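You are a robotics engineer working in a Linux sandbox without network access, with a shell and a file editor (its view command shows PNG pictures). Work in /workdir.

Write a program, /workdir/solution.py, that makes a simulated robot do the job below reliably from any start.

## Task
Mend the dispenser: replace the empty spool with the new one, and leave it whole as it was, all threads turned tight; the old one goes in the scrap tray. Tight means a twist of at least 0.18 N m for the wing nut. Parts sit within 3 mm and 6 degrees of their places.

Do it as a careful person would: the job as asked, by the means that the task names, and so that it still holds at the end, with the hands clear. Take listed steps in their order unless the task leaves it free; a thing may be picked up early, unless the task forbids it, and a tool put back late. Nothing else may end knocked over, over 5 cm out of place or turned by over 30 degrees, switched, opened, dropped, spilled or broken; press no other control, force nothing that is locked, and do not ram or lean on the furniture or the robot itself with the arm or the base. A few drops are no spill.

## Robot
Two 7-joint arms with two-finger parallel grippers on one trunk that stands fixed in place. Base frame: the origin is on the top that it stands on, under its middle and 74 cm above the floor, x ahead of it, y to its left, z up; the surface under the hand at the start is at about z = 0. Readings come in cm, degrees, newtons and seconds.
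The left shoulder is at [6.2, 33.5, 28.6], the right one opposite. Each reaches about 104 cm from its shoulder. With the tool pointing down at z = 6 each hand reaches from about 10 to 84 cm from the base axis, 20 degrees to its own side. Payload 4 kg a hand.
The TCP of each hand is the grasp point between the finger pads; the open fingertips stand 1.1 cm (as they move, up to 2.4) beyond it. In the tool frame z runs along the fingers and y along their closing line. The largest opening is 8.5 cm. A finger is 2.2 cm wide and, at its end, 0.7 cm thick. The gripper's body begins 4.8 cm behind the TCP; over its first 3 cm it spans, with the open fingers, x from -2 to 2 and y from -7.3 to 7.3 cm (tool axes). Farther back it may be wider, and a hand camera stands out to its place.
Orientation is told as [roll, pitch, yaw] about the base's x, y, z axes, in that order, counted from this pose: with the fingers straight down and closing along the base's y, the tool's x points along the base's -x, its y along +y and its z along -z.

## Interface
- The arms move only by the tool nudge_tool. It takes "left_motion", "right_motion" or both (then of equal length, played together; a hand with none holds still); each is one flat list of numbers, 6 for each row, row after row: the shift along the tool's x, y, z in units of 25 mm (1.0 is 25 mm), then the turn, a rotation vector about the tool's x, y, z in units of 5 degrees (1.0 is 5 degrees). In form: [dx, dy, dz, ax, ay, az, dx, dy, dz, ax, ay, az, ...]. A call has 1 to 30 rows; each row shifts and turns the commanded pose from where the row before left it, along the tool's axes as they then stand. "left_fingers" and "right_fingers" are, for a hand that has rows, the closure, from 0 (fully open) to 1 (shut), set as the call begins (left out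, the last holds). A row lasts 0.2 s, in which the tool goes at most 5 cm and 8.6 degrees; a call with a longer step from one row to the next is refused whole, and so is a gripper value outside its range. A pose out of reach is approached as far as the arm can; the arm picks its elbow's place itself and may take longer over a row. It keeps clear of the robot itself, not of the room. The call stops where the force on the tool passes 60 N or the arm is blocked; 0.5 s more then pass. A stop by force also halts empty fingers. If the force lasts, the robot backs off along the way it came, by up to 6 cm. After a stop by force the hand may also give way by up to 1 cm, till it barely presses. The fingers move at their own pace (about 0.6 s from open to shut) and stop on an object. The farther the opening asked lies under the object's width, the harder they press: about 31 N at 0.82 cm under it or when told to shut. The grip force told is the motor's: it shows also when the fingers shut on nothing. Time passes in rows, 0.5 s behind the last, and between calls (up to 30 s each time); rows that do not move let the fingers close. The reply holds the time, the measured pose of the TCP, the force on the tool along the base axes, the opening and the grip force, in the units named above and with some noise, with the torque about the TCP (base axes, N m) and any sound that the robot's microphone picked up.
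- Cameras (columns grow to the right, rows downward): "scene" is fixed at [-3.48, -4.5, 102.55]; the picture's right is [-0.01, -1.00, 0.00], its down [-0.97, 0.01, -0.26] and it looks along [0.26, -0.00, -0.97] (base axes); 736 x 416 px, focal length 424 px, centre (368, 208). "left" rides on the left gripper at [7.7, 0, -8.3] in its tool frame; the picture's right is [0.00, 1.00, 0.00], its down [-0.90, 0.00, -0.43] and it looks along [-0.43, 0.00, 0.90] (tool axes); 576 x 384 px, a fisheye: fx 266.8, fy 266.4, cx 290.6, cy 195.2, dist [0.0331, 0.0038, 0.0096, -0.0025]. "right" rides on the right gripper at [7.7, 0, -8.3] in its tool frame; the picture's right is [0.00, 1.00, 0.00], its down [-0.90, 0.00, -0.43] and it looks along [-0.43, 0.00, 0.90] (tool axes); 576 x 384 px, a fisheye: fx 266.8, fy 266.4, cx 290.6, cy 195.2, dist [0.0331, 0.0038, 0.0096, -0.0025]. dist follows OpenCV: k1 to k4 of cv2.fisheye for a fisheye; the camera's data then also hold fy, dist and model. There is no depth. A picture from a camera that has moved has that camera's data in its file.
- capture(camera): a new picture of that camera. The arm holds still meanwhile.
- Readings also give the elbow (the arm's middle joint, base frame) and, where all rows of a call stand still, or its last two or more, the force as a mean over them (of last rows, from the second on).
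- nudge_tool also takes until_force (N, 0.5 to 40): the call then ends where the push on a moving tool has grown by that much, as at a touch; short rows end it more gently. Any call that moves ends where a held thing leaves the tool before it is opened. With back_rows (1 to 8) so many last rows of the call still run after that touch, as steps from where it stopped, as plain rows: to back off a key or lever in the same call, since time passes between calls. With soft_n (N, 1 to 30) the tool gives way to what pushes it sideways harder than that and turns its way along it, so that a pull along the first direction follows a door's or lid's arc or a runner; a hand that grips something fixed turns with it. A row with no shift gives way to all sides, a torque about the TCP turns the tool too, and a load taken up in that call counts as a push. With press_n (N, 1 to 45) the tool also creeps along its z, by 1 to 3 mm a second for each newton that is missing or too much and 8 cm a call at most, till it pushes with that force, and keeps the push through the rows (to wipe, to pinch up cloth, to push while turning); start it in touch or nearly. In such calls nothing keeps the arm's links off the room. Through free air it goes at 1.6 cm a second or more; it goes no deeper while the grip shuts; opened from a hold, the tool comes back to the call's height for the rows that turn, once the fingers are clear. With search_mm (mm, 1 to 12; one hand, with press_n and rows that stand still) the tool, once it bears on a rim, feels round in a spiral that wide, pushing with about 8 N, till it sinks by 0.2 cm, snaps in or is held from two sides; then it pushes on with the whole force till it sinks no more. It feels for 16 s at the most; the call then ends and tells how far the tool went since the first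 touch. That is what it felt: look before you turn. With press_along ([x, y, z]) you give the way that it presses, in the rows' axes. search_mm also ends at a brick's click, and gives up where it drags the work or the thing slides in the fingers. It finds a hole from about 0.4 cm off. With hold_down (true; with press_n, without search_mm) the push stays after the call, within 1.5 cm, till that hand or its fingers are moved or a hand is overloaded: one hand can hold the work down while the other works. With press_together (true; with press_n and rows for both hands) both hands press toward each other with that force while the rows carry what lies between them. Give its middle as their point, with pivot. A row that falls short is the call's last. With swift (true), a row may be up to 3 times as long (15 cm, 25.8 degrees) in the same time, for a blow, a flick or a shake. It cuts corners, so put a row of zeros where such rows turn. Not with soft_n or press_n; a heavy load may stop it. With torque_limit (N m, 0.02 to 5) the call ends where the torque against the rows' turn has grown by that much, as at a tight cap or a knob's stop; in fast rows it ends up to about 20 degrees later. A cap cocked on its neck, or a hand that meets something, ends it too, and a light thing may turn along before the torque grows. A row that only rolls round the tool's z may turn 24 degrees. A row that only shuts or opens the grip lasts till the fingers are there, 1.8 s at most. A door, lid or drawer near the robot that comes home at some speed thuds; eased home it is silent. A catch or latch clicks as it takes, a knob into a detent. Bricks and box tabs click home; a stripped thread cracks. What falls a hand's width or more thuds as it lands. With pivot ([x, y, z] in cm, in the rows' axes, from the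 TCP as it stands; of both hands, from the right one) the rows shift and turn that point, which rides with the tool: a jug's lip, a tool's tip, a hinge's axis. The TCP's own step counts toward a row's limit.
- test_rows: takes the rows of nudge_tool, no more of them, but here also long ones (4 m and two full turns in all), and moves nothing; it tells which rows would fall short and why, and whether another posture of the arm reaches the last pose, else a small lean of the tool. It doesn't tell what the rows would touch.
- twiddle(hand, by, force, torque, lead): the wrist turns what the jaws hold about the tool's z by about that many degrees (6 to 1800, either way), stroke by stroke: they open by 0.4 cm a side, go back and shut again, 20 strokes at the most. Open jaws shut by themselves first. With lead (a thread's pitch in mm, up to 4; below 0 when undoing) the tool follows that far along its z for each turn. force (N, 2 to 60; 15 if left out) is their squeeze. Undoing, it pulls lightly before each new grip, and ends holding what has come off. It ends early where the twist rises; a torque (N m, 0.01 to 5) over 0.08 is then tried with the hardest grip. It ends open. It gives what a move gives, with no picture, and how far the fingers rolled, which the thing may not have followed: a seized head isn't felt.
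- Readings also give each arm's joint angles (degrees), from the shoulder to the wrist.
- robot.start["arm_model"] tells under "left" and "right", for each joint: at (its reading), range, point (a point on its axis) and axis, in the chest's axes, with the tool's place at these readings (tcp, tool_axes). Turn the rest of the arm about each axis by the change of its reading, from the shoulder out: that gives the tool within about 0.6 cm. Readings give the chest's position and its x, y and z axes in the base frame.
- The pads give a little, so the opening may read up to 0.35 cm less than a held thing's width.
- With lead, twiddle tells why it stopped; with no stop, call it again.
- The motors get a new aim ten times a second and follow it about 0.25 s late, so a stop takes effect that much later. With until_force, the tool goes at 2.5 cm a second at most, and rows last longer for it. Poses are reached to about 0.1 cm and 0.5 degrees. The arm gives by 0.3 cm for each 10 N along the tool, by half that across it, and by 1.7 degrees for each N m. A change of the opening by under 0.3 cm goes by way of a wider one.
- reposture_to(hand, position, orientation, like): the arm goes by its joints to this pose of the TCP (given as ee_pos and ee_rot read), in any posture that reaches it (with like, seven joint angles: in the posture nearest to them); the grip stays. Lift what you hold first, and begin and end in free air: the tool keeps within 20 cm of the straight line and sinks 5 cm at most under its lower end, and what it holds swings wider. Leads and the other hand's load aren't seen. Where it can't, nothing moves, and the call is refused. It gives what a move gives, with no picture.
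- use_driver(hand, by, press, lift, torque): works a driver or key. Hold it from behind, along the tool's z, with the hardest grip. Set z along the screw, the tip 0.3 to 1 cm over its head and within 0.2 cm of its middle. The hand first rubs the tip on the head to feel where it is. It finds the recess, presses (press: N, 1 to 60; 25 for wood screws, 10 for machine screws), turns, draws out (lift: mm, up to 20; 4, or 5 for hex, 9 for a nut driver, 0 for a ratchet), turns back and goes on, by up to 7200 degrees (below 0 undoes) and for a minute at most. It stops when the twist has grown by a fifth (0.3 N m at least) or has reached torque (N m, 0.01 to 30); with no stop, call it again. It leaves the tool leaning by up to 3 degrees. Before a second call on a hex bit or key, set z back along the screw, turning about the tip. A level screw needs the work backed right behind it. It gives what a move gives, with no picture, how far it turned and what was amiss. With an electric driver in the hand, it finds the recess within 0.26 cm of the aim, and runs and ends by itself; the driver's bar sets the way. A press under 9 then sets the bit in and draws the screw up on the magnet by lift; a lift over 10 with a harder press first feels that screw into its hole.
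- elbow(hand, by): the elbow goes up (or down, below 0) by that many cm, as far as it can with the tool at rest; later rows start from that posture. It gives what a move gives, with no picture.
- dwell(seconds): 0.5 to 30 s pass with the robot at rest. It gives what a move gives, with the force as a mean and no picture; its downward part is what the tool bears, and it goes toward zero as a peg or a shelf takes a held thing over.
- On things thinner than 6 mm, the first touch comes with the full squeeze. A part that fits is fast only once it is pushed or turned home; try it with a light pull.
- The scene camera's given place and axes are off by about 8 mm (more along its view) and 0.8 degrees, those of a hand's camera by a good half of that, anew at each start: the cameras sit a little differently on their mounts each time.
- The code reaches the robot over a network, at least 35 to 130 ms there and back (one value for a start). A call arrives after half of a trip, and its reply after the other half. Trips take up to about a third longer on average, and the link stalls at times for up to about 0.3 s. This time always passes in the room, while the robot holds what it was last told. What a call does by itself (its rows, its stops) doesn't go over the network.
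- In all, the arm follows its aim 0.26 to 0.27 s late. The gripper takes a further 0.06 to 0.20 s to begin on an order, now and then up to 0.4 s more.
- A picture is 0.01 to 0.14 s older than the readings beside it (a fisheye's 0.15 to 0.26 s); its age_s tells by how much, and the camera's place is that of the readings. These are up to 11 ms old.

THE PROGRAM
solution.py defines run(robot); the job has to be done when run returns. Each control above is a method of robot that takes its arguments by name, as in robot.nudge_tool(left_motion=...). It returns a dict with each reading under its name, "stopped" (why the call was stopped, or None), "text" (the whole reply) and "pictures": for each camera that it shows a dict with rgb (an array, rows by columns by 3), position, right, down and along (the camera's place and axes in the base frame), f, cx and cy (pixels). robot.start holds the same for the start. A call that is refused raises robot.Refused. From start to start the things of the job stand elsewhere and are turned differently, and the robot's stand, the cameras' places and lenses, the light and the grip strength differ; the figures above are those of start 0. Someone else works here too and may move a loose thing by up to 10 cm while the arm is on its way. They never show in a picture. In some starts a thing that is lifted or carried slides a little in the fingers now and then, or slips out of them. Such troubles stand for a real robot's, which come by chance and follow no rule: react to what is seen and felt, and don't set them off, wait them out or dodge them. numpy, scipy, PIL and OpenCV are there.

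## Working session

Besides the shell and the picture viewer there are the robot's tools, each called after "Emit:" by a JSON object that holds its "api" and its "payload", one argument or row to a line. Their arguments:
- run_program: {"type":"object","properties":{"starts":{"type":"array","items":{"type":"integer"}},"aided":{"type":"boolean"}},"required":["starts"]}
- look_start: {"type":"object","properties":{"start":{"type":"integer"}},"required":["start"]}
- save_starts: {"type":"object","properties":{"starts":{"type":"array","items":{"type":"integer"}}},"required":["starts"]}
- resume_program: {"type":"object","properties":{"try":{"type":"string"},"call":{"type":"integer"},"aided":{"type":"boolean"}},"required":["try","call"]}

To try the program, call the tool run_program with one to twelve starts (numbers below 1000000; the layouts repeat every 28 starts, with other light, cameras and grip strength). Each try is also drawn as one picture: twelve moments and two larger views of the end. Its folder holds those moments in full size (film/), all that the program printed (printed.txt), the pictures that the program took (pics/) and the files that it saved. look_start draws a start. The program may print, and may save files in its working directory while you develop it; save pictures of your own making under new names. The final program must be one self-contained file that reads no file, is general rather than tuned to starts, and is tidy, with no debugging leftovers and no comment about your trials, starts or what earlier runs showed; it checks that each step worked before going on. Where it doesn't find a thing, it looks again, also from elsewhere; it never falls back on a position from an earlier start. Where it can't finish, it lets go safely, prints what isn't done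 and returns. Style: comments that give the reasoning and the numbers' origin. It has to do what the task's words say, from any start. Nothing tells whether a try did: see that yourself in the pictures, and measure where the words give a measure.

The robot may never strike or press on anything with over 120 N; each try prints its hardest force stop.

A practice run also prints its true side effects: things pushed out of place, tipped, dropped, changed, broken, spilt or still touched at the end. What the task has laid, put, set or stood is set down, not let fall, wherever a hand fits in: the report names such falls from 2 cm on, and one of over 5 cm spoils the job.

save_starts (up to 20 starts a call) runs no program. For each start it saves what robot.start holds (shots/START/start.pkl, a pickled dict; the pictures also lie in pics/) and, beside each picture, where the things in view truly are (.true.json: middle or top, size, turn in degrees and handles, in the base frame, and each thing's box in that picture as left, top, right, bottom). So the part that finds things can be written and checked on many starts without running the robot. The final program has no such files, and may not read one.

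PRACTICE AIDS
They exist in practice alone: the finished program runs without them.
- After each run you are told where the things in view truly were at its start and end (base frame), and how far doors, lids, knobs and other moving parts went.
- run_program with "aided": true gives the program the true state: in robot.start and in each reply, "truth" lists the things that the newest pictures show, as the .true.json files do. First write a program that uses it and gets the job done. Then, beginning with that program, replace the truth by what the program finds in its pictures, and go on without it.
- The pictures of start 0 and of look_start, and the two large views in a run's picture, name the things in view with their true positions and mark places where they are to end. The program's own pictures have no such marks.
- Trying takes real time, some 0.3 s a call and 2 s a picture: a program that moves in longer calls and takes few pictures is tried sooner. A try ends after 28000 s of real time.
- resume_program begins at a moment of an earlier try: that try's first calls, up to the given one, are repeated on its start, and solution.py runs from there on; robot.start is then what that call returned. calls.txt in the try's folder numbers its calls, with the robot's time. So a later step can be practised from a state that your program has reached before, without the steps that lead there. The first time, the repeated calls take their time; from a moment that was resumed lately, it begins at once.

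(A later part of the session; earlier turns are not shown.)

```bash
cd /workdir && cat src/d_arm.py src/e_bench.py
```

```text
# ---------------------------------------------------------------------------------------------------------------------
# The arm
# ---------------------------------------------------------------------------------------------------------------------

TOOL_DOWN = np.diag([-1.0, 1.0, -1.0])  # the tool's axes at orientation [0, 0, 0]
OPEN = 8.5  # the largest finger gap
HIGH = 38.0  # a height of the TCP at which the hand and its load clear everything on the table
WRIST = 30.95  # from the TCP back to the wrist's centre, by the arm model
SPAN = 25.5, 72.0  # from shoulder to wrist, with the elbow at its stop and nearly straight, by the arm model


class Pose(namedtuple("Pose", "p yaw tilt", defaults=(0.0,))):
    """A pose of the TCP with a level closing line.

    The yaw is not wrapped, as it also tells which way round the wrist turns. The tilt is about the closing line:
    above 0 it lowers the hand camera, below 0 the wrist.
    """

    @property
    def R(self):
        return Rotation.from_euler("yz", [-self.tilt, self.yaw], degrees=True).as_matrix() @ TOOL_DOWN

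    def raised(self, by):
        return self._replace(p=self.p + by * UP)

    def lifted_to(self, z):
        return self.raised(max(0, z - self.p[2]))

    def carry(self, held):
        """From the tool's frame to the base's."""
        return Body(held.part, self.p + self.R @ held.p, self.R @ held.R)

    def take(self, body):
        """From the base's frame to the tool's."""
        return Body(body.part, self.R.T @ (body.p - self.p), self.R.T @ body.R)


def fingertip(gap):
    """How far the fingertips stand beyond the TCP: the ends are from the robot's description, the rest measured."""
    return float(np.interp(gap, [1.7, 3.6, 5.4, 7.0, 8.5], [2.4, 2.35, 2.05, 1.65, 1.1]))


def hand(gap):
    """Points around the hand in the tool's frame: two blocks each for fingers, linkages, body, camera and wrist.

    A block runs between two rectangles (x from, x to, y from, y to, z). Fingers and body are as the robot's
    description gives them; the rest is taken generously.
    """
    tip, half = fingertip(gap), gap / 2
    blocks = [((-1.15, 1.15, half, half + 0.8, tip), (-1.15, 1.15, half, half + 1.7, tip - 3.8)),
              ((-1.5, 1.5, half, half + 2.6, tip - 3.4), (-2, 2, min(half, 1), 7.3, -4.8)),
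              ((-2, 2, 0, 7.3, -4.8), (-2, 2, 0, 7.3, -7.8)),
              ((5, 9, 0, 4.5, -8.3), (5, 9, 0, 4.5, -11)),
              ((-4.5, 4.5, 0, 4.5, -9), (-4.5, 4.5, 0, 4.5, -25))]
    return np.array([[(x, side * y, z) for x0, x1, y0, y1, z in np.linspace(*block, 3)
                      for x in (x0, (x0 + x1) / 2, x1) for y in (y0, (y0 + y1) / 2, y1)]
                     for block in blocks for side in (-1, 1)])


class Arm:
    """Absolute poses on top of the robot's relative rows: `pose` is the commanded one, `p` and `R` the measured."""

    def __init__(self, robot, side):
        self.robot, self.side, self.reading = robot, side, robot.start
        model = robot.start["arm_model"][side]
        self.shoulder = at(model["point"][0], robot.start["chest position"][2])
        self.roll_sign = -np.sign(np.dot(model["axis"][6], model["tool_axes"][2]))
        self.resync()

    def read(self, name):
        return np.array(self.reading[f"{self.side}_{name}"], float)

    @property
    def p(self):
        return self.read("ee_pos")

    @property
    def R(self):
        return Rotation.from_euler("xyz", self.read("ee_rot"), degrees=True).as_matrix() @ TOOL_DOWN

    @property
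    def gap(self):
        return float(self.read("finger_gap"))

    @property
    def twist(self):
        """The yaw, counted from the middle of the last joint's range of 175 either way."""
        return self.pose.yaw - self.yaw_for(self.pose.p, 0)

    @property
    def wound(self):
        """Whether the posture is far from the plain one, with the elbow up and the whole arm in one upright plane."""
        joints = self.read("joint angles")
        return abs(joints[0] - self.bearing(self.p)) > 70 or abs(joints[4]) > 45 or joints[5] < 20

    def carries(self, held):
        """As Pose.carry, for the measured pose."""
        return Body(held.part, self.p + self.R @ held.p, self.R @ held.R)

    def takes(self, body):
        """As Pose.take, for the measured pose."""
        return Body(body.part, self.R.T @ (body.p - self.p), self.R.T @ body.R)

    def bearing(self, p):
        return math.degrees(math.atan2(p[1] - self.shoulder[1], p[0] - self.shoulder[0]))

    def yaw_for(self, p, twist):
        return self.bearing(p) - 180 + twist

    def span(self, pose):
        return np.linalg.norm(pose.p - WRIST * pose.R[:, 2] - self.shoulder)

    def resync(self):
        """Go on from the measured pose, as the robot does after a stop. The last joint tells the yaw's whole turns."""
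        R = self.R
        yaw = math.degrees(math.atan2(-R[0, 1], R[1, 1]))
        near = self.yaw_for(self.p, self.roll_sign * self.read("joint angles")[6])
        self.aim = self.p, R
        self.pose = Pose(self.p, near + wrap(yaw - near), math.degrees(math.asin(-R[2, 0])))

    def path(self, a, b, step, turn):
        """Poses from a to b, at most `step` and `turn` apart, on an arc round the shoulder so as to keep off it."""
        ends = [(apart(p, self.shoulder), math.radians(self.bearing(p)), p[2], yaw, tilt) for p, yaw, tilt in (a, b)]
        out, around, rise, yaw, tilt = np.subtract(*ends)
        length = math.hypot(out, around * max(ends[0][0], ends[1][0]), rise)
        n = max(1, math.ceil(length / step - 1e-6), math.ceil(math.hypot(yaw, tilt) / turn - 1e-6))
        return [Pose(at(self.shoulder, z) + [r * math.cos(angle), r * math.sin(angle), 0], yaw, tilt)
                for r, angle, z, yaw, tilt in np.linspace(*ends, n + 1)[1:]]

    def rows(self, poses):
        """The poses as nudge_tool's rows, in its units of 2.5 cm and 5 degrees."""
        (p, R), rows = self.aim, []
        for pose in poses:
            rows += [*(R.T @ (pose.p - p) / 2.5), *(Rotation.from_matrix(R.T @ pose.R).as_rotvec(degrees=True) / 5)]
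            p, R = pose.p, pose.R
        return [float(value) for value in rows]

    def reaches(self, pose):
        """Ask the robot whether it can go up, across and down to the pose."""
        z = max(pose.p[2], self.pose.p[2], 25)
        poses = [self.pose.lifted_to(z)]
        poses += self.path(poses[0], pose.lifted_to(z), 12, 30) + [pose]
        return "fall short" not in self.robot.test_rows(**{f"{self.side}_motion": self.rows(poses)})["text"]

    def follow(self, poses, gap=None, **options):
        """Play the poses, 30 to a call. False if the arm stopped or fell short."""
        if gap is not None:
            options[f"{self.side}_fingers"] = float(np.clip(1 - gap / OPEN, 0, 1))
        for first in range(0, len(poses), 30):
            batch = poses[first:first + 30]
            self.reading = self.robot.nudge_tool(**{f"{self.side}_motion": self.rows(batch)}, **options)
            self.pose, self.aim = batch[-1], (batch[-1].p, batch[-1].R)
            done = not self.reading["stopped"] and "out of reach" not in self.reading["text"]
            if not done or "press_n" in options:
                self.resync()
            if not done:
                return False
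        return True

    def move(self, *stops, step=2.5, turn=8.4, still=0, **options):
        """Go by way of the stops and rest for `still` rows. The turn is just under a row's limit of 8.6."""
        poses = [self.pose]
        for stop in stops:
            poses += self.path(poses[-1], stop, step, turn)
        return self.follow(poses[1:] + poses[-1:] * still, **options)

    def go(self, *stops, **options):
        """A move that has to arrive."""
        if not self.move(*stops, **options):
            stop = self.reading["stopped"]
            raise Trouble(stop) if stop else OutOfReach("a place is out of reach")

    def settle(self):
        """Aim past the pose by most of what is missing, till the tool is within 0.08 cm across and 0.2 in height."""
        for _ in range(4):
            miss = self.p - self.pose.p
            if np.linalg.norm(miss * [1, 1, 0.4]) < 0.08:
                break
            self.aim = self.pose.p + 0.6 * miss, self.pose.R
            self.follow([self.pose] * 2)

    def grip(self, gap):
        self.follow([self.pose] * 3, gap)  # three rows are the 0.6 s that the fingers need

    def feel(self, depth, force=4):
        """Go down by `depth` at most; True at a touch. A stop comes 0.25 s late, so the last 1.2 cm are slow."""
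        near = self.pose.raised(-max(0, depth - 1.2))
        poses = self.path(self.pose, near, 0.5, 8) + self.path(near, self.pose.raised(-depth), 0.15, 8)
        return not self.follow(poses, until_force=force)

    def unwind(self):
        """Return to the plain posture. Steep tilts and long ways wind the arm up till a joint is at its end."""
        if not self.wound:
            return
        self.move(self.pose.lifted_to(HIGH))
        if self.p[2] > HIGH - 8:  # reposturing may sink the tool by 5 cm, so it is not done lower down
            with suppress(self.robot.Refused):
                self.reading = self.robot.reposture_to(
                    hand=self.side, position=self.p.tolist(), orientation=[0, 0, wrap(self.yaw_for(self.p, 0))],
                    like=[self.bearing(self.p), 10, 0, 90, 0, 80, 0])
            self.resync()


# ---------------------------------------------------------------------------------------------------------------------
# The bench: where the parts are, and where there is room
# ---------------------------------------------------------------------------------------------------------------------

CELL = 0.25  # of the map: about a pixel in the survey's pictures
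FAR = 62.0  # the hand keeps to this side of x = FAR, as a plain wall behind the table would not show in the map
# Whatever is not seen to be bare table is taken for the worst thing on it: the leaflet, which is 27 high and leans
# back by 1 in 2.7.
TALL, STEEP = 27.0, 2.7


class Bench:
    """The known bodies, and a map of how deep each place lies inside the bare table (below 0: outside it)."""

    def __init__(self, shoulders):
        self.corner = np.array([-25.0, -115.0])  # the map covers all that the right arm reaches
        self.cells = at(self.corner, 0) + np.moveaxis(np.mgrid[:420, :660, :1][..., 0], 0, -1) * CELL
        self.core = np.zeros(self.cells.shape[:2], bool)
        self.depth = np.full(self.core.shape, -99, np.float32)
        # Obstacles are upright columns (x, y, radius, top). These are the scene camera's mast and the arms' mounts.
        self.robot = [(2, 0, 7, 110)] + [(x, y, 5.5, 36) for x, y, _ in shoulders]
        self.bodies = {}

    def around(self, place, radius):
        return np.linalg.norm(self.cells[..., :2] - place[:2], axis=2) < radius

    @staticmethod
    def inside(mask):
        """How far each cell lies inside the mask."""
        return cv2.distanceTransform(np.uint8(mask), cv2.DIST_L2, 5) * CELL

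    def survey(self, views):
        """Add to the map what has neither edges nor colour and is joined to the table around the dispenser.

        Patches have to be 3 cm wide, so that the table does not leak through a gap in an edge into something else
        that is plain; afterwards they are grown back. Known things count as bare here: they have their own columns.
        """
        for view in views:
            pixels = view.project(self.cells)
            grain = view.sample(view.grain, pixels)
            coloured = view.sample(np.float32(sum(view.tints.values())), pixels) > 0.1
            plain = (np.hypot(grain[..., 0], grain[..., 1]) < 0.5) & (grain[..., 2] > 0.9) & ~coloured
            plain &= self.around(view.eye, 1.3 * view.eye[2])  # farther out, the view is too slanted to trust
            _, patches = cv2.connectedComponents(np.uint8(self.inside(plain) > 1.5))
            joined = patches[self.core | self.around(self.bodies[FOOT].p, 10)]
            self.core |= np.isin(patches, joined[joined > 0])
        bare = self.inside(~self.core) <= 2.1
        for x, y, radius, _ in self.robot:
            bare |= self.around(np.array([x, y]), radius + 2)
        for body in self.bodies.values():
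            corners = np.rint((body.hull[:, 1::-1] - self.corner[::-1]) / CELL).astype(np.int32)
            outside = cv2.fillConvexPoly(np.ones(bare.shape, np.uint8), cv2.convexHull(corners), 0)
            bare |= self.inside(outside) < 1.5
        self.depth = np.maximum(self.depth, self.inside(bare) - self.inside(~bare) - 0.6)  # 0.6 was grown in excess

    def bare(self, points):
        cells = np.clip(np.rint((points[:, :2] - self.corner) / CELL), 0, np.subtract(self.depth.shape, 1))
        return self.depth[tuple(cells.astype(int).T)]

    def amid_table(self, body):
        """Whether there is table around the body, as there is not around its picture on the leaflet."""
        return np.mean(self.bare(body.middle + (body.part.width / 2 + 4) * spokes(24)) > -0.7) > 0.3

    def fixtures(self):
        """The columns of the dispenser (foot, collar, spindle, guide post) and of the tray's walls."""
        columns = []
        if foot := self.bodies.get(FOOT):
            x, y, _ = foot.p
            columns += [(x, y, 6.5, FLOORS[FOOT]), (x, y, 2, SEAT[OLD]), (x, y, 0.5, SPINDLE),
                        (*(foot.p + POST * foot.R[:, 0])[:2], 0.8, 6.2)]
        if tray := self.bodies.get(TRAY):
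            walls = [tray.p + tray.R @ p for a, b in TRAY.wires for p in np.linspace(a, b, 15)]
            columns += [(x, y, 0.6, TRAY.height) for x, y, _ in walls]
        return columns

    def loose(self, without):
        return [body for part, body in self.bodies.items() if part in LOOSE and part is not without]

    def room(self, points, without=None, above=0.0):
        """How far each point is from the nearest obstacle, leaving out one part and what is no higher than `above`."""
        loose = [(*body.middle[:2], max(apart(p, body.middle) for p in body.hull), body.top)
                 for body in self.loose(without)]
        z, columns = points[:, 2], np.array(self.robot + self.fixtures() + loose)
        columns = columns[columns[:, 3] > above + 0.1]
        unknown = np.maximum(self.bare(points) + z / STEEP, z - TALL)
        known = np.maximum(cdist(points[:, :2], columns[:, :2]) - columns[:, 2], z[:, None] - columns[:, 3])
        return np.min([unknown, known.min(1), FAR - points[:, 0]], axis=0)

    def others(self, part, floor):
        """Hulls of the known things that stand up from `floor` and whose edges could be taken for the part's."""
        hulls = [body.hull for body in self.loose(part) if body.top > floor + 0.5]
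        if part in PLAIN:
            hulls += [drum((x, y), radius, floor, top) for x, y, radius, top in self.fixtures() if top > floor + 0.5]
        return hulls

    def floors(self, spots, part):
        """The height at which the part would rest at each of the spots."""
        z = np.zeros(len(spots))
        for other, body in self.bodies.items():
            if part in LOOSE and other not in (part, NUT) and body.upright:
                over = np.linalg.norm((spots - body.middle)[:, :2], axis=1) < other.width / 2
                z = np.maximum(z, over * FLOORS.get(other, body.top))
        return z

    def on_spindle(self, body):
        return apart(body.middle, self.bodies[FOOT].p) < 1 and body.bottom > 1.7

    def perch(self, body):
        """How high up a body lies that is not on the spindle. The higher, the less likely it is to have stayed."""
        return 0 if self.on_spindle(body) else body.bottom

    def move_dispenser(self, place):
        by = at(place, 0) - self.bodies[FOOT].p
        for part in [part for part, body in self.bodies.items() if part is FOOT or self.on_spindle(body)]:
            self.bodies[part] = self.bodies[part].shifted(by)
```

```bash
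cd /workdir && sed -n 1,330p src/f_job.py
```

```text
PITCH = 0.125
NUT_GRIP = 2.75
EMPTY = 0.7
TAKE_TILTS = (0, 8, 16, 24, 35, 45, -8, -16, -24)
PUT_TILTS = np.arange(-66, 46)


def righting(held, tilts=PUT_TILTS):
    """How far a body, given in the tool's frame, leans at each of these tilts of the hand."""
    up = -np.sin(np.radians(tilts)) * held.R[0, 2] - np.cos(np.radians(tilts)) * held.R[2, 2]
    return np.degrees(np.arccos(np.clip(up if held.part is NUT else abs(up), -1, 1)))


def opening_for(held):
    return np.clip(2 * np.abs(held.hull[:, 1]).max() + 1.6, 4.2, OPEN)


def grasp(body, yaw, tilt):
    part, R = body.part, Pose(None, yaw, tilt).R
    lying = body.lean > 20
    along_wings, _, along_axis = np.abs(R[:, 1] @ body.R) > 0.7
    if part is NUT:
        level, width = (1.55, 4.4) if along_wings else (0.55, part.width)
    elif lying or part is DISC:
        level, width = part.height / 2, part.height if along_axis else 2 * part.drums[-1][0]
    else:
        level, width = 5.1, part.width
    tip = fingertip(width)
    p = body.p + level * body.R[:, 2] + (1.1 - tip) * R[:, 2]
    lowest = p[2] + tip * R[2, 2] - 1.1 * abs(R[2, 0])
    p[2] += max(0, body.bottom + (0.05 if lying else 0.3) - lowest)
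    return Pose(p, yaw, tilt), not lying and width < part.width + 0.1


def placing(held, place, yaw, tilt):
    pose = Pose(np.zeros(3), yaw, tilt)
    body = pose.carry(held)
    return pose._replace(p=body.put(place).p - body.p)


def hover(pose, gap, top):
    lowest = (pose.p + hand(gap)[:2].reshape(-1, 3) @ pose.R.T)[:, 2].min()
    return pose.raised(top + 1.5 - lowest)


class Job:
    def __init__(self, robot):
        self.robot = robot
        self.arm, self.idle = Arm(robot, "right"), Arm(robot, "left")
        self.bench = Bench([self.arm.shoulder, self.idle.shoulder])
        self.bodies = self.bench.bodies
        self.seats = dict(SEAT)
        self.mount = np.zeros(6)
        self.held = None
        self.neat = False
        self.lost = None
        self.misses = []

    # Moving

    def shape(self, gap):
        points = hand(gap).reshape(-1, 3)
        return points if self.held is None else np.vstack([points, self.held.hull])

    def crowding(self, pose, held):
        blocks = pose.p + hand(opening_for(held)) @ pose.R.T
        room = self.bench.room(blocks.reshape(-1, 3), held.part, pose.carry(held).bottom)
        return np.sum(np.maximum(1.5 - np.r_[room, blocks[4:, :, 2].ravel()], 0) ** 2) + 100 * max(0, 0.2 - room.min())

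    def cleared(self, pose, shape):
        while pose.p[2] < HIGH and (self.arm.span(pose) < SPAN[0] or self.bench.room(pose.p + shape @ pose.R.T).min() < 1.2):
            pose = pose.raised(0.5)
        return pose

    def make_way(self, place):
        idle = self.idle
        y = min(place[1] + 38, idle.shoulder[1] + 30)
        if idle.p[1] < y - 4:
            across = max(y - idle.shoulder[1], -28)
            aside = at(idle.shoulder + [math.sqrt(35**2 - across**2), across, 0], HIGH)
            idle.go(idle.pose._replace(p=at(idle.p, HIGH)), Pose(aside, idle.yaw_for(aside, idle.twist)), step=3.6)

    def travel(self, goal, gap=None):
        self.make_way(goal.p)
        arm, shape = self.arm, self.shape(max(self.arm.gap, gap or 0))
        way = [self.cleared(pose, shape) for pose in (arm.pose, *arm.path(arm.pose, goal, 2.0 if self.held else 3.0, 8.4))]
        heights = maximum_filter1d([pose.p[2] for pose in way], 3)
        stops = [pose._replace(p=at(pose.p, z)) for pose, z in zip(way, heights)]
        arm.go(*stops, way[-1], step=2.4 if self.held else 3.6, still=2, gap=gap)
        self.check_hold()

    def rise(self, z, aside=0):
        pose = self.arm.pose
        self.arm.go(pose._replace(p=at(pose.p, max(z, pose.p[2])) + aside), step=0.5, until_force=8)
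        self.check_hold()

    def check_hold(self):
        if self.held and self.arm.gap < EMPTY:
            raise Trouble(f"the {self.held.part.name} slipped out")

    def yaws(self, place):
        return [self.arm.yaw_for(place, twist) for twist in range(-110, 111, 10)]

    def choose(self, options):
        """options: (cost, pose, anything)"""
        arm, ranked, failed = self.arm, [], []
        for cost, pose, rest in options:
            twist = pose.yaw - arm.yaw_for(pose.p, 0)
            if SPAN[0] < arm.span(pose) < SPAN[1]:
                ranked.append((cost + (twist / 100) ** 2 + abs(pose.tilt) / 10, pose, rest))
        for _, pose, rest in sorted(ranked, key=lambda option: option[0]):
            if all(abs(pose.yaw - yaw) > 12 or abs(pose.tilt - tilt) > 7 for _, yaw, tilt in failed):
                if arm.reaches(pose):
                    return pose, rest
                failed.append(pose)
        raise Trouble("no pose of the hand reaches the place")

    # Looking

    def look(self):
        arm = self.arm
        picture = self.robot.capture(camera=arm.side)["pictures"][arm.side]
        view = View(picture, self.mount, arm.p + hand(arm.gap)[:6] @ arm.R.T)
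        return view.without([arm.carries(self.held).hull]) if self.held else view

    def look_from(self, place, twist):
        arm = self.arm
        gap, tilt = (None, arm.pose.tilt) if self.held else (OPEN, 0)
        wish = arm.yaw_for(place, twist)
        poses = [self.cleared(Pose(place, wish + by, tilt), self.shape(gap or arm.gap))
                 for by in (0, -20, 20, -40, 40) if abs(twist + by) <= 110]
        with suppress(OutOfReach):
            self.travel(min(poses, key=lambda pose: pose.p[2] + abs(pose.yaw - wish) / 5), gap)
        return self.look()

    def twists(self, *twists):
        return twists if self.arm.twist < 0 else twists[::-1]

    def in_reach(self, place):
        return 10 < apart(place, self.arm.shoulder) < 70 and -12 < place[0] < WALL - 12 and apart(place, (0, 0)) > 10

    def unmixed(self, views, part, floor):
        return [view.without(self.bench.others(part, floor)) for view in views]

    def could_be(self, part, spots):
        if part in PLAIN:
            return self.bench.room(spots, part) > 0.4
        return np.ones(len(spots), bool)

    def matches(self, view, part, tiles, half):
        if part in LOOSE:
            axis = self.bodies[FOOT].p
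            if any(apart(tile, axis) < 1.5 * half for tile in tiles):
                yield sweep(view, resting(part, at(axis, self.seats[part])), 0.3)
        views = {}
        for tile in tiles:
            spots = at(tile, 0) + half / 7 * lattice(7)
            floors = self.bench.floors(spots, part)
            for floor in np.unique(floors):
                if floor not in views:
                    views[floor], = self.unmixed([view], part, floor)
                middles = spots[floors == floor] + (floor + part.height / 2) * UP
                middles = middles[self.could_be(part, middles)]
                if len(middles) and views[floor].hints(part, middles):
                    for lean in part.leans:
                        match = sweep(views[floor], resting(part, at(tile, floor), lean), half)
                        if cdist(middles[:, :2], [match.body.middle[:2]]).min() < 1:
                            yield match

    def candidates(self, views, part, centre, radius):
        tiles = [tile for tile in at(centre, 0) + 6 * lattice(radius // 6) if apart(tile, centre) < radius + 3 and self.in_reach(tile)]

        def rank(match):
            score, body = match
            perch = np.interp(self.bench.perch(body), [0.1, 0.4, 9], [0, 0.15, 0.3])
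            return score + 0.3 * self.bench.amid_table(body) - perch - 0.2 * apart(body.middle, centre) / radius

        found = [match for view in views for match in self.matches(view, part, tiles, 3.2)
                 if match.score > 0.6 * part.least and self.plausible([view], match.body)]
        return [body for _, body in sorted(found, key=rank, reverse=True)]

    def plausible(self, views, body):
        if not tinted(views, body):
            return False
        if body.part not in PLAIN or self.bench.on_spindle(body):
            return True
        return self.bench.amid_table(body) and self.could_be(body.part, body.middle[None])[0]

    def refined(self, views, body):
        views = self.unmixed(views, body.part, body.bottom)
        if body.part not in LOOSE:
            return fit(views, body, [1, 1, 0, 0, 0, 5], reaches=(4, 3, 2))
        if body.lean < 20 or body.part is NUT:
            return fit(views, body, [0.5, 0.5, 0.4, 6, 6, 10], reaches=(4, 3, 2))
        return fit(views, body, [0.5, 0.5, 0.6, 15, 15, 10], reaches=(8, 5, 3, 2))

    def inspect(self, guess):
        part = guess.part
        self.arm.unwind()
        views = [self.look_from(at(guess.middle, guess.top + 3 + part.width), twist) for twist in self.twists(-75, 0, 75)]
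        starts = [match for view in views for match in self.matches(view, part, [guess.middle], 1.5 + part.width / 2)]
        starts.sort(key=lambda match: -match.score)
        fits = [self.refined(views, body) for _, body in starts[:8]]
        fits = [match for match in fits if self.plausible(views, match.body)
                and match.score >= part.least + 0.1 * (self.bench.perch(match.body) > 3)]
        if not fits:
            return None
        self.bodies[part] = self.steadied(best(fits).body)
        self.bench.survey(views)
        return self.bodies[part]

    def steadied(self, body):
        if body.lean > 90 and body.part is not NUT:
            body = body.rotated(turned(180 * body.R[:, 0]))
        if body.lean > 12:
            return body
        floor = self.seats[body.part] if self.bench.on_spindle(body) else self.bench.floors(body.middle[None], body.part)[0]
        z = floor if abs(body.p[2] - floor) < 0.6 else body.p[2]
        return resting(body.part, at(body.middle, z), (0, body.heading))

    def lookouts(self, centre):
        middle = self.bodies[FOOT].p if FOOT in self.bodies else centre
        places = [at(centre, 18), at(middle, 32)] + [at(middle + 24 * way, 24) for way in spokes(6)]
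        for place in filter(self.in_reach, places):
            self.arm.unwind()
            yield [self.look_from(place, twist) for twist in self.twists(-85, 85)], place, place[2] + 6

    def guesses(self, part, centre, first):
        tried = []
        for views, place, radius in chain(first, self.lookouts(centre)):
            enough = len(tried) + 3
            for guess in self.candidates(views, part, place, radius):
                missed = sum(math.dist(guess.middle, p) < 2 for p, _ in self.misses)
                if len(tried) < enough and missed < 3 and all(math.dist(guess.middle, p) > 3 for p in tried):
                    tried.append(guess.middle)
                    yield guess
        raise Missing(f"the {part.name} is nowhere to be seen")

    def find(self, part, centre, first=()):
        return next(filter(None, map(self.inspect, self.guesses(part, centre, first))))

    def recheck(self, view, body):
        score, seen = best([slide(view, body, 1.2), sweep(view, body, 1.2)])
        score, seen = fit([view], seen, [0.4, 0.4, 0, 0, 0, 8])
        return seen if score >= 0.85 * body.part.least and tinted([view], seen) else None

    # Survey

    def survey(self):
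        arm = self.arm
        arm.go(arm.pose.raised(max(0, HIGH - arm.pose.p[2])), gap=OPEN)
        arm.go(Pose(arm.pose.p, arm.yaw_for(arm.pose.p, 0)), still=2)
        ahead = at(arm.shoulder + [28, 0, 0], HIGH)
        scene = self.robot.capture(camera="scene")["pictures"]["scene"]
        overview = ([View(scene, np.zeros(6))], ahead, 60)
        for guess in self.guesses(STACK, ahead, [overview, ([self.look()], arm.p, 42)]):
            views = [self.look_from(at(guess.p, 32), twist) for twist in self.twists(-85, 0, 85)]
            self.mount[:] = 0
            if axis := self.calibrate(views, np.mean([slide(view, guess, 6).body.p for view in views], axis=0)):
                break
        self.bodies.update({part: resting(part, at(axis, SEAT.get(part, 0))) for part in (FOOT, OLD, DISC, NUT)})
        self.bench.survey(views)
        close = [self.look_from(at(axis, z), twist) for twist, z in zip(self.twists(-90, 0, 90), (15, 21, 15))]
        if not (axis := self.calibrate(views + close, axis)):
            raise Trouble("the dispenser does not look as it should")
        self.move_dispenser(axis)
        self.bench.survey(close)
        eye = resting(EYE, at(axis, 4.4) + [POST, 0, 0], (90, 0)).rotated(turned(90 * UP))
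        self.bodies[FOOT] = resting(FOOT, at(axis, 0), (0, bearing_of(close, eye, at(axis, 0))))
        self.bodies[NUT] = resting(NUT, at(axis, SEAT[NUT]), (0, bearing_of(close, self.bodies[NUT], at(axis, 0))))
        for part in (TRAY, NEW):
            self.find(part, at(axis, 0), [(views, at(axis, 0), 42), overview])

    def calibrate(self, views, axis):
        for model, reaches in ((FOOT, (16, 8, 4)), (STACK, (4, 3, 2))):
            score, body = fit(views, resting(model, at(axis, 0)), [1, 1, 0, 0, 0, 0], reaches=reaches, mount=self.mount)
            axis = tuple(body.p[:2])
        return axis if score >= STACK.least and tinted(views, body) else None

    def move_dispenser(self, place):
        by = at(place, 0) - self.bodies[FOOT].p
        for part in [part for part, body in self.bodies.items() if part is FOOT or self.bench.on_spindle(body)]:
            self.bodies[part] = self.bodies[part].shifted(by)

    def check_dispenser(self, view):
        was = self.bodies[FOOT]
        seen = self.recheck(view, was)
        now = seen or self.find(FOOT, was.p)
        self.bodies[FOOT] = was
        if apart(now.p, was.p) > 0.12:
            self.move_dispenser(now.p)
        return seen is not None

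    # Taking

    def grasps(self, body):
        part, lying = body.part, body.lean > 20
        for yaw, skew in self.headings(body):
            for tilt in TAKE_TILTS:
                pose, square = grasp(body, yaw, tilt)
                held = pose.take(body)
                neat = square and abs(skew) < 20 and abs(tilt) <= (0 if part is NUT else 24) and self.delivers(held, tilt)
                cost = self.crowding(pose, held) + (skew / 10) ** 2 + 6 * (not neat)
                if lying:
                    cost += min(max(0, righting(held).min() - 20) / 2, 18) + 8 * (abs(tilt) > 24)
                cost += 20 * sum(math.dist(p, body.middle) < 2 and abs(wrap(yaw - failed)) < 25 for p, failed in self.misses)
                yield cost, pose, neat

    def headings(self, body):
        if body.lean < 20 and body.part is not NUT:
            return [(yaw, 0) for yaw in self.yaws(body.middle)]
        x, y, _ = body.R[:, 0 if body.part is NUT else 2]
        heading, middle = math.degrees(math.atan2(y, x)), self.arm.yaw_for(body.middle, 0)
        return [(middle + wrap(heading + quarter + skew - middle), skew) for quarter in range(0, 360, 90) for skew in (0, -15, 15, -30, 30)]

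    def delivers(self, held, tilt):
        part = held.part
        goal = at(self.bodies[TRAY].p, FLOORS[TRAY]) if part is OLD else at(self.bodies[FOOT].p, SEAT[part])
        return part is NUT or self.arm.span(placing(held, goal, self.arm.yaw_for(goal, 0), tilt)) > SPAN[0] + 1

    def approach(self, part):
        for _ in range(4):
            if self.lost is not None:
                self.find(part, self.lost)
                self.lost = None
            body = self.bodies[part]
            pose, neat = self.choose(self.grasps(body))
            seated, opening = self.bench.on_spindle(body), opening_for(pose.take(body))
```

```bash
cd /workdir && sed -n 331,800p src/f_job.py
```

```text
            self.travel(hover(pose, opening, max(body.top, SPINDLE * seated)), opening)
            if body.lean > 20:
                return pose, neat
            view = self.look()
            if seated and not self.check_dispenser(view):
                continue
            seen = self.recheck(view, self.bodies[part])
            if seen is None:
                self.lost = body.middle
                continue
            if seated or abs(pose.tilt) > 25 and apart(seen.middle, body.middle) < 1:
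                seen = self.bodies[part]
            self.bodies[part] = seen
            if abs(wrap(seen.heading - body.heading, 180)) < 25:
                return grasp(seen, pose.yaw, pose.tilt)[0], neat
        raise Trouble(f"the {part.name} is not where it seemed to be")

    def pick(self, part):
        arm = self.arm
        pose, neat = self.approach(part)
        body, above = self.bodies[part], arm.pose.p[2]
        arm.go(pose._replace(p=at(pose.p, above)))
        arm.settle()
        self.misses.append((body.middle, pose.yaw))
        if arm.feel(above - pose.p[2], 6) and arm.p[2] > pose.p[2] + 0.4:
            raise Trouble(f"the fingers met something on the way down to the {part.name}")
        arm.grip(0)
        if arm.gap < EMPTY:
            raise Trouble(f"the fingers missed the {part.name}")
        self.misses.pop()
        self.neat = neat and abs(arm.gap - part.width) < 0.45
        held = arm.takes(body)
        if part is NUT and self.bench.on_spindle(body):
            self.unscrew()
        self.held = held.shifted([0, -held.middle[1], 0])
        del self.bodies[part]
        out = at(body.middle - self.bodies[FOOT].p, 0)
        if self.bench.on_spindle(body):
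            self.rise(arm.pose.p[2] + SPINDLE + 1.3 - body.p[2])
        else:
            self.rise(arm.pose.p[2] + 2, 2 * out / np.linalg.norm(out) * (np.linalg.norm(out) < 6))

    # Putting

    def placings(self, place, tilts):
        for tilt, lean in zip(tilts, righting(self.held, tilts)):
            for yaw in self.yaws(place):
                pose = placing(self.held, place, yaw, tilt)
                yield lean / 2 + self.crowding(pose, self.held), pose, None

    def upright_tilt(self):
        return PUT_TILTS[righting(self.held).argmin()]

    def release(self, body):
        arm, opening = self.arm, opening_for(self.arm.takes(body))
        arm.grip(opening)
        self.held, self.bodies[body.part] = None, body
        self.rise(hover(arm.pose, opening, max(body.top, SPINDLE * self.bench.on_spindle(body))).p[2])
        arm.go(arm.pose, still=1)
        seen = self.neat and self.recheck(self.look(), body) or self.inspect(body)
        if not seen:
            raise Trouble(f"the {body.part.name} is not where it was put")
        return seen

    def set_down(self, place):
        arm = self.arm
        pose, _ = self.choose(self.placings(place, [self.upright_tilt(), *PUT_TILTS[::8]]))
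        self.travel(pose.raised(3))
        touched = arm.feel(arm.pose.p[2] - pose.p[2] + (1 if self.neat else 2))
        self.check_hold()
        if not touched or arm.p[2] > pose.p[2] + (1 if self.neat else 2.5):
            raise Trouble(f"the {self.held.part.name} did not come down where it should")
        body = self.steadied(arm.carries(self.held))
        self.neat = self.neat and body.lean < 1
        return self.release(body)

    def park(self):
        axis = self.bodies[FOOT].p
        spots = np.vstack([axis + r * spokes(36) for r in (13, 16, 19, 22, 26)])
        spots = spots[[27 < apart(spot, self.arm.shoulder) < 60 for spot in spots]]
        merit = np.minimum(self.bench.room(spots), 9) - 0.1 * np.linalg.norm(spots - axis, axis=1)
        self.set_down(spots[merit.argmax()])

    def scrap(self):
        tray = self.bodies[TRAY]
        tray = self.bodies[TRAY] = self.recheck(self.look_from(at(tray.p, 16), 0), tray) or self.find(TRAY, tray.p)
        seen = self.set_down(at(tray.p, FLOORS[TRAY]))
        if apart(seen.middle, tray.p) > 6:
            raise Trouble("the empty spool is not in the tray")

    def over_spindle(self, yaw=None, offset=0):
        arm, part = self.arm, self.held.part
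        for _ in range(3):
            axis = self.bodies[FOOT].p
            if yaw is None:
                pose, _ = self.choose(self.placings(at(axis, SEAT[part]), [self.upright_tilt()]))
            else:
                pose = Pose(None, yaw, 0)
            self.travel(placing(self.held, at(axis, SPINDLE + 1), pose.yaw, pose.tilt))
            if self.check_dispenser(self.look()):
                break
        else:
            raise Trouble("the dispenser is not where it seemed to be")
        arm.go(placing(self.held, at(self.bodies[FOOT].p, SPINDLE + 0.9) + offset, pose.yaw, pose.tilt))
        arm.settle()
        self.check_hold()

    def height_held(self):
        return self.arm.carries(self.held).p[2]

    def thread(self):
        arm, part = self.arm, self.held.part
        self.over_spindle()
        for _ in range(2):
            if self.height_held() > SEAT[part] + 0.9:
                arm.follow([arm.pose] * 3, press_n=8, search_mm=5, press_along=[float(v) for v in -arm.R[2]])
                self.check_hold()
        touched = arm.feel(1.2)
        self.check_hold()
        if not touched or abs(self.height_held() - SEAT[part]) > 0.9:
            raise Trouble(f"the {part.name} does not go down the spindle")
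        if not self.bench.on_spindle(self.release(resting(part, at(self.bodies[FOOT].p, SEAT[part])))):
            raise Trouble(f"the {part.name} is not on the spindle")

    # The thread

    def nut_pose(self, by):
        level = np.clip(self.seats[NUT] + PITCH * by / 360, SEAT[NUT], SPINDLE)
        return Pose(at(self.bodies[FOOT].p, level + NUT_GRIP), self.arm.pose.yaw + by)

    def turn_nut(self, by, limit):
        arm, before = self.arm, self.arm.pose.yaw
        free = arm.move(self.nut_pose(by), torque_limit=limit)
        self.seats[NUT] = np.clip(self.seats[NUT] + PITCH * (arm.pose.yaw - before) / 360, SEAT[NUT], SPINDLE)
        return free

    def regrip(self, by):
        arm = self.arm
        arm.grip(5.6)
        arm.go(self.nut_pose(0)._replace(yaw=arm.pose.yaw + by), turn=12)
        arm.settle()
        arm.grip(0)
        if abs(arm.gap - NUT.width) > 0.45:
            raise Trouble("the fingers missed the hub of the wing nut")

    def engaged(self):
        arm, pose = self.arm, self.arm.pose
        for step in range(1, 7):
            arm.move(pose.raised(0.15 * step), still=3)
            if arm.gap < EMPTY:
                raise Trouble("the wing nut slipped out")
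            if arm.read("force")[2] < -3:
                arm.go(arm.pose.raised(-0.15))
                return True
        return False

    def unscrew(self):
        arm, free = self.arm, True
        for _ in range(18):
            if (self.seats[NUT] > SPINDLE - 0.1 or not free) and not self.engaged():
                self.seats[NUT] = SPINDLE
                return
            if not free:
                raise Trouble("the wing nut is stuck")
            if arm.twist > 60:
                self.regrip(-180)
            free = self.turn_nut(min(180, 100 - arm.twist), 0.4 if self.seats[NUT] < SEAT[NUT] + 0.05 else 0.25)
        raise Trouble("the wing nut does not come off")

    def screw_on(self):
        arm = self.arm
        for offset in (0, *(0.2 * spokes(4))):
            self.over_spindle(arm.yaw_for(self.bodies[FOOT].p, 90), offset)
            touched = arm.feel(1.8)
            self.check_hold()
            if not touched or abs(self.height_held() - SPINDLE) > 0.8:
                raise Trouble("the wing nut did not meet the tip of the spindle")
            arm.go(arm.pose._replace(yaw=arm.pose.yaw - 180), press_n=5, torque_limit=0.25)
            if self.engaged():
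                break
        else:
            raise Trouble("the wing nut does not take the thread")
        self.held, self.seats[NUT] = None, SPINDLE - PITCH / 2
        for _ in range(16):
            self.regrip(180)
            if not self.turn_nut(-180, 0.14):
                break
        else:
            raise Trouble("the wing nut never comes down")
        if self.seats[NUT] > SEAT[NUT] + 0.2:
            raise Trouble("the wing nut binds before it is down")
        self.tighten()
        if not self.bench.on_spindle(self.release(resting(NUT, at(self.bodies[FOOT].p, SEAT[NUT]), (0, arm.pose.yaw)))):
            raise Trouble("the wing nut is not on the spindle")

    def tighten(self):
        arm = self.arm
        self.seats[NUT] = SEAT[NUT]
        if arm.twist < -40:
            self.regrip(180)
        twists = []
        while len(twists) < 14 and sum(twist > 0.3 for twist in twists) < 2:
            arm.go(self.nut_pose(-5))
            twists.append(arm.read("torque")[2])
        if sum(twist > 0.22 for twist in twists) < 2:
            raise Trouble("the wing nut does not come tight")

    # The whole

    def recover(self, part):
        arm = self.arm
        arm.resync()
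        self.neat = False
        free = self.held and arm.gap > EMPTY and arm.read("force")[2] > -5
        if not (free and arm.move(arm.pose.raised(3), step=0.5, until_force=8)):
            if self.lost is None:
                self.lost = self.bodies[part].middle if part in self.bodies else arm.p
            self.held = None
            self.bodies.pop(part, None)
            if arm.gap > 0.15:
                arm.grip(min(OPEN, arm.gap + 2.5))
            arm.move(arm.pose.raised(5), step=0.5, until_force=8)
        arm.unwind()

    def shift(self, part, put):
        self.misses = []
        for _ in range(12):
            try:
                if not self.held:
                    self.pick(part)
                if self.neat or put in (self.park, self.scrap):
                    return put()
                self.park()
            except Missing:
                raise
            except (Trouble, self.robot.Refused) as trouble:
                print(f"{part.name}: {trouble}")
                self.recover(part)
        raise Trouble(f"gave up on the {part.name}")

    def leave(self):
        arm = self.arm
        if self.held:
            with suppress(Trouble, self.robot.Refused):
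                self.park()
        if self.held:
            arm.feel(arm.pose.p[2])
            arm.grip(OPEN)
        arm.move(arm.pose.raised(max(0, 30 - arm.pose.p[2])))


STACK = Part("dispenser", 10.2, 13.0, 0.4, FOOT.drums + [(r, low + SEAT[part], high + SEAT[part]) for part in (OLD, DISC) for r, low, high in part.drums],
             [(0.44, 10.13), (0.9, 10.13)], tint=("red", 0.2, 1))


def run(robot):
    job = Job(robot)
    steps = [("find the dispenser, the new spool and the scrap tray", job.survey),
             ("take the wing nut off", lambda: job.shift(NUT, job.park)),
             ("take the brake disc off", lambda: job.shift(DISC, job.park)),
             ("put the empty spool in the scrap tray", lambda: job.shift(OLD, job.scrap)),
             ("put the new spool on", lambda: job.shift(NEW, job.thread)),
             ("put the brake disc back", lambda: job.shift(DISC, job.thread)),
             ("screw the wing nut on and tighten it", lambda: job.shift(NUT, job.screw_on))]
    for number, (_, step) in enumerate(steps):
        try:
            step()
        except (Trouble, robot.Refused) as trouble:
            print(f"Stopped: {trouble}. Not done:", "; ".join(name for name, _ in steps[number:]))
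            break
    else:
        print("The dispenser is mended.")
    job.leave()
```

```bash
cd /workdir && cat src/z_debug.py src/z_fault.py src/z_p.py; ls; ls dev; cat dev/off.py; diff <(sed 's/  *#.*//' src_028b/f_job.py) <(sed 's/  *#.*//' src/f_job.py); cat src_028b/e_bench.py
```

```text
# ---------------- development hooks (not part of the final program) ----------------
import pickle as _pk, os as _os, re as _re, time as _time, traceback as _tb
_T0 = _time.time(); _CUT = 150; _LOG = open('log.txt', 'w'); _SHOTS = []; _LAST = {}; _TRUTH = {}; _DEPTH = [0]
_m = _re.search(r'start(\d+)', _os.getcwd()); START = int(_m.group(1)) if _m else -1
_SHORT = {'dispenser foot': 'F', 'brake disc': 'D', 'wing nut': 'N', 'empty spool': 'E', 'spool': 'S', 'scrap tray': 'T'}
_NAME = {FOOT: 'dispenser foot', DISC: 'brake disc', NUT: 'wing nut', OLD: 'empty spool', NEW: 'spool', TRAY: 'scrap tray', STACK: 'dispenser foot'}
def note(*a): print(' ' * _DEPTH[0] + ' '.join(str(x) for x in a), file=_LOG, flush=True)
def _f(v, n=2): return ' '.join(f'{x:.{n}f}' for x in v)
def _truth(r):
    out = []
    for t in r.get('truth', []) or []:
        if t['name'] in _SHORT and 'centre' in t:
            _TRUTH[t['name']] = t
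            s = f"{_SHORT[t['name']]}({_f(t['centre'], 1)} y{t['yaw']:.0f} t{t['tilt']})"
            if _LAST.get(t['name']) != s: out.append(s); _LAST[t['name']] = s
    return ' '.join(out)
def _show(x):
    if isinstance(x, Body):
        t = _TRUTH.get(_NAME.get(x.part))
        e = f" err {_f((x.middle - t['centre'])[:2])} tz {t['centre'][2]} ty {t['yaw']} tt {t['tilt']}" if t else ''
        return f"<{x.part.name} {_f(x.middle)} h{x.heading:.0f} l{x.lean:.0f}{e}>"
    if isinstance(x, Part): return x.name
    if isinstance(x, Pose): return f"P[{_f(x.p, 1)} y{x.yaw:.0f} t{x.tilt:.0f}]"
    if isinstance(x, Match): return f"{x.score:.2f}{_show(x.body)}"
    if isinstance(x, View): return f"v{getattr(x, 'picture').get('_n', 's')}"
    if isinstance(x, np.ndarray): return '[' + _f(x.ravel()[:6], 1) + ']'
    if isinstance(x, (list, tuple)): return '(' + ', '.join(_show(y) for y in x[:4]) + ')'
    if isinstance(x, float): return f'{x:.2f}'
    return str(x)[:30] if isinstance(x, (int, str, bool, type(None), np.bool_)) else type(x).__name__
def _wrap(cls, name, enter=True):
    f = getattr(cls, name)
    def g(self, *a, **k):
        if enter: note('>', name, *map(_show, a))
        _DEPTH[0] += 1; t = _time.process_time()
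        try: r = f(self, *a, **k)
        except Exception as e:
            _DEPTH[0] -= 1; note('!', name, repr(e)[:150]); raise
        _DEPTH[0] -= 1
        if r is not None or not enter: note('<', name, *([] if enter else map(_show, a)), '=', _show(r), f'[{_time.process_time() - t:.1f}s]')
        return r
    setattr(cls, name, g)
for _n in 'survey inspect find pick park scrap over_spindle thread unscrew screw_on tighten recover shift set_down'.split(): _wrap(Job, _n)
for _n in 'calibrate choose candidates recheck check_dispenser engaged release'.split(): _wrap(Job, _n, False)
_fit = fit
def fit(views, body, *a, **k):
    r = _fit(views, body, *a, **k)
    note('fit', _show(views), _show(r), f'share {max(v.share(r.body) for v in views):.2f}', _f(k['mount']) if 'mount' in k else '')
    return r
_look = Job.look
def _look2(self):
    v = _look(self); a = self.arm; v.picture['_n'] = len(_SHOTS); _SHOTS.append(1)
    with open('shots.pkl', 'ab') as f:
        _pk.dump(dict(pic=v.picture, p=a.p, R=a.R, gap=a.gap, truth=self.robot.shot.get('truth'), mount=self.mount.copy(), tag=''), f)
    return v
Job.look = _look2
class _Spy:
    def __init__(self, robot): self._r = robot; self.calls = 0; self.job = None; _truth(robot.start)
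    def __getattr__(self, n): return getattr(self._r, n)
    def capture(self, **k):
        self.shot = self._r.capture(**k); self.calls += 1; note('pic', len(_SHOTS), _truth(self.shot)); return self.shot
    def reposture_to(self, **k):
        r = self._r.reposture_to(**k); note('REPOSTURE', _f(r['right_joint angles'], 0), _truth(r), r['stopped'] or ''); return r
    def nudge_tool(self, **k):
        if self.calls > 800 or _time.time() - _T0 > 3300: print('CAPPED'); raise SystemExit
        r = self._r.nudge_tool(**k); self.calls += 1
        s = 'left' if 'left_motion' in k else 'right'
        ex = [l for l in r['text'].split('\n') if not l.startswith(('left_', 'right_', 'chest', 'clock', 'right joints', 'left joints', 'stops so far'))]
        q = r[s + '_joint angles']; o = {a[:5]: (round(b, 2) if isinstance(b, float) else b) for a, b in k.items() if 'motion' not in a}
        _tr = _truth(r); j = _JOB[0]; tt = _TRUTH.get(_NAME.get(j.held.part)) if j and j.held and s == 'right' else None
        if tt:
            R = Rotation.from_euler("xyz", r['right_ee_rot'], degrees=True).as_matrix() @ TOOL_DOWN
            ex.insert(0, 'dH[' + _f(R.T @ (np.array(tt['centre']) - r['right_ee_pos']) - j.held.middle, 2) + ']')
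        note(f"{r['clock']:.0f} {s[0]} n{len(k[s + '_motion']) // 6} {o or ''} p {_f(r[s + '_ee_pos'])} r {_f(r[s + '_ee_rot'], 1)} F {_f(r[s + '_force'], 1)} Tz {r[s + '_torque'][2]} gap {r[s + '_finger_gap']} q {_f(q[::2], 0)} el {_f(r[s + '_elbow'], 0)}", _tr, *[e.replace('(right hand)', '').split('; the commanded')[0][:_CUT] for e in ex])
        return r
_JOB = [None]; _init = Job.__init__
def _init2(self, robot): _init(self, robot); _JOB[0] = self
Job.__init__ = _init2
_leave = Job.leave
def _leave2(self):
    b = self.bench; cv2.imwrite('bench.png', np.clip(128 + 12 * b.depth, 0, 255).astype(np.uint8)[::-1, ::-1]); _leave(self)
Job.leave = _leave2
_run = run
def run(robot):
    try: _run(_Spy(robot))
    except Exception: note(_tb.format_exc()); raise

# fault injection for testing the recovery (development only)
_RNG = np.random.default_rng(START + _SEED); _F = dict(budget=None, held=None, left=0)
_shift = Job.shift
def _shift2(self, part, put):
    _F['left'] = int(_RNG.random() < _PROB.get(part, 0)); return _shift(self, part, put)
Job.shift = _shift2
_nudge = _Spy.nudge_tool
def _nudge2(self, **k):
    j = _JOB[0]
    if j and j.held and 'right_motion' in k and _F['left'] and not {'press_n', 'torque_limit'} & set(k):
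        if _F['held'] is not j.held: _F['held'] = j.held; _F['budget'] = _RNG.uniform(1, 32)
        rows = np.reshape(k['right_motion'], (-1, 6)); cum = np.cumsum(2.5 * np.linalg.norm(rows[:, :3], axis=1))
        if cum[-1] > _F['budget']:
            n = int(np.argmax(cum > _F['budget'])) + 1; _F['left'] = 0
            _nudge(self, **dict(k, right_motion=k['right_motion'][:6 * n]))
            note('FAULT', j.held.part.name)
            g = j.arm.gap
            if j.held.part is NUT and abs(j.arm.pose.tilt) < 10 and _RNG.random() < 0.7:
                sg = _RNG.choice([-1.6, 1.6]); _nudge(self, right_motion=[0, 0, -1.2, 0, 0, 0] * 2 + [0, 0, 0, 0, float(sg), 0] * 5)
            _nudge(self, right_motion=[0.0] * 12, right_fingers=max(0, 1 - (g + 3) / OPEN))
            r = dict(_nudge(self, right_motion=[0.0] * 18, right_fingers=1.0)); r['stopped'] = 'INJECTED drop'
            return r
        _F['budget'] -= cum[-1]
    return _nudge(self, **k)
_Spy.nudge_tool = _nudge2

_SEED = 100; _PROB = {NUT: 0.7, DISC: 0.3, OLD: 0.4, NEW: 0.6}
dev
pics
runs
shots
solution.py
src
src_023
src_025
src_028b
start0
base.py
debug.py
e1.py
e10.py
e11.py
e12.py
e13.py
e2.py
e3.py
e4.py
e5.py
e6.py
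e7.py
e8.py
e9.py
ed.py
ev.sh
head.py
last.sh
layouts.py
lg.sh
mont.py
motion.py
off.py
sh.py
srch.py
srch2.py
srch3.py
t5.py
t6.py
v0.py
v1.py
vt.py
import sys; sys.path.insert(0,'/workdir/dev')
from sh import *
from layouts import truths
import time, types
def prog():
    m=types.ModuleType('prog'); sys.modules['prog']=m
    exec(''.join(open(f'/workdir/src/{n}.py').read() for n in 'a_head b_parts c_vision d_arm e_bench f_job'.split()), m.__dict__); return {k:v for k,v in m.__dict__.items() if not k.startswith('__')}
class Fake:
    def __init__(s,n): s.start=pickle.load(open(f'/workdir/shots/{n}/start.pkl','rb'))
def tr(s,name):
    t=[t for t in s['truth'] or [] if t['name']==name and 'centre' in t]
    return t[0] if t else None


CELL = 0.25
LOOSE = (NEW, OLD, DISC, NUT)
PLAIN = (OLD, DISC, NUT)
SPINDLE = 9.8
SEAT = {OLD: 2.1, NEW: 2.1, DISC: 7.9, NUT: 9.1}
POST = 5.4
WALL = 62.0
EYE = Part("guide eye", 0.3, 1.6, 0, [(0.8, 0.0, 0.3)], [(0.5, 0.15)])
FLOORS = {FOOT: 1.55, TRAY: 0.4}


class Bench:
    def __init__(self, shoulders):
        self.corner = np.array([-25.0, -115.0])
        self.cells = at(self.corner, 0) + np.moveaxis(np.mgrid[:420, :660, :1][..., 0], 0, -1) * CELL
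        self.core = np.zeros(self.cells.shape[:2], bool)
        self.depth = np.full(self.core.shape, -99, np.float32)
        self.robot = [(2, 0, 7, 110)] + [(x, y, 5.5, 36) for x, y, _ in shoulders]
        self.bodies = {}

    def around(self, place, radius):
        return np.linalg.norm(self.cells[..., :2] - place[:2], axis=2) < radius

    def survey(self, views):
        for view in views:
            pixels = view.project(self.cells)
            grain = view.sample(view.grain, pixels)
            coloured = view.sample(np.float32(sum(view.tints.values())), pixels) > 0.1
            plain = (np.hypot(grain[..., 0], grain[..., 1]) < 0.5) & (grain[..., 2] > 0.9) & ~coloured
            plain &= self.around(view.eye, 1.3 * view.eye[2])
            _, patches = cv2.connectedComponents(np.uint8(self.inside(plain) > 1.5))
            joined = patches[self.core | self.around(self.bodies[FOOT].p, 10)]
            self.core |= np.isin(patches, joined[joined > 0])
        bare = self.inside(~self.core) <= 2.1
        for x, y, radius, _ in self.robot:
            bare |= self.around(np.array([x, y]), radius + 2)
        for body in self.bodies.values():
            corners = np.rint((body.hull[:, 1::-1] - self.corner[::-1]) / CELL).astype(np.int32)
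            bare |= self.inside(cv2.fillConvexPoly(np.ones(bare.shape, np.uint8), cv2.convexHull(corners), 0)) < 1.5
        self.depth = np.maximum(self.depth, self.inside(bare) - self.inside(~bare) - 0.6)

    @staticmethod
    def inside(mask):
        return cv2.distanceTransform(np.uint8(mask), cv2.DIST_L2, 5) * CELL

    def bare(self, points):
        i, j = np.clip(np.rint((points[:, :2] - self.corner) / CELL), 0, np.subtract(self.depth.shape, 1)).astype(int).T
        return self.depth[i, j]

    def amid_table(self, body):
        return np.mean(self.bare(body.middle + (body.part.width / 2 + 4) * spokes(24)) > -0.7) > 0.3

    def fixtures(self):
        columns = list(self.robot)
        if foot := self.bodies.get(FOOT):
            x, y, _ = foot.p
            columns += [(x, y, 6.5, FLOORS[FOOT]), (x, y, 2, 2.1), (x, y, 0.5, SPINDLE), (*(foot.p + POST * foot.R[:, 0])[:2], 0.8, 6.2)]
        if tray := self.bodies.get(TRAY):
            columns += [(*(tray.p + tray.R @ p)[:2], 0.6, 2.5) for a, b in TRAY.wires for p in np.linspace(a, b, 15)]
        return columns

    def loose(self, without):
        return [body for part, body in self.bodies.items() if part in LOOSE and part is not without]

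    def columns(self, without):
        return np.array(self.fixtures() + [(*body.middle[:2], max(apart(p, body.middle) for p in body.hull), body.top)
                                           for body in self.loose(without)])

    def others(self, part, floor):
        hulls = [body.hull for body in self.loose(part) if body.top > floor + 0.5]
        if part in PLAIN:
            hulls += [drum((x, y), radius, floor, top) for x, y, radius, top in self.fixtures()[len(self.robot):] if top > floor + 0.5]
        return hulls

    def room(self, points, without=None, above=0.0):
        z, columns = points[:, 2], self.columns(without)
        columns = columns[columns[:, 3] > above + 0.1]
        unknown = np.maximum(self.bare(points) + z / 2.7, z - 27)
        known = np.maximum(cdist(points[:, :2], columns[:, :2]) - columns[:, 2], z[:, None] - columns[:, 3])
        return np.min([unknown, known.min(1), WALL - points[:, 0]], axis=0)

    def floors(self, spots, part):
        z = np.zeros(len(spots))
        for other, body in self.bodies.items():
            if part in LOOSE and other not in (part, NUT) and body.lean < 20:
                over = np.linalg.norm((spots - body.middle)[:, :2], axis=1) < other.width / 2
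                z = np.maximum(z, over * FLOORS.get(other, body.top))
        return z

    def perch(self, body):
        return 0 if self.on_spindle(body) else body.bottom

    def on_spindle(self, body):
        return apart(body.middle, self.bodies[FOOT].p) < 1 and body.bottom > 1.7
```

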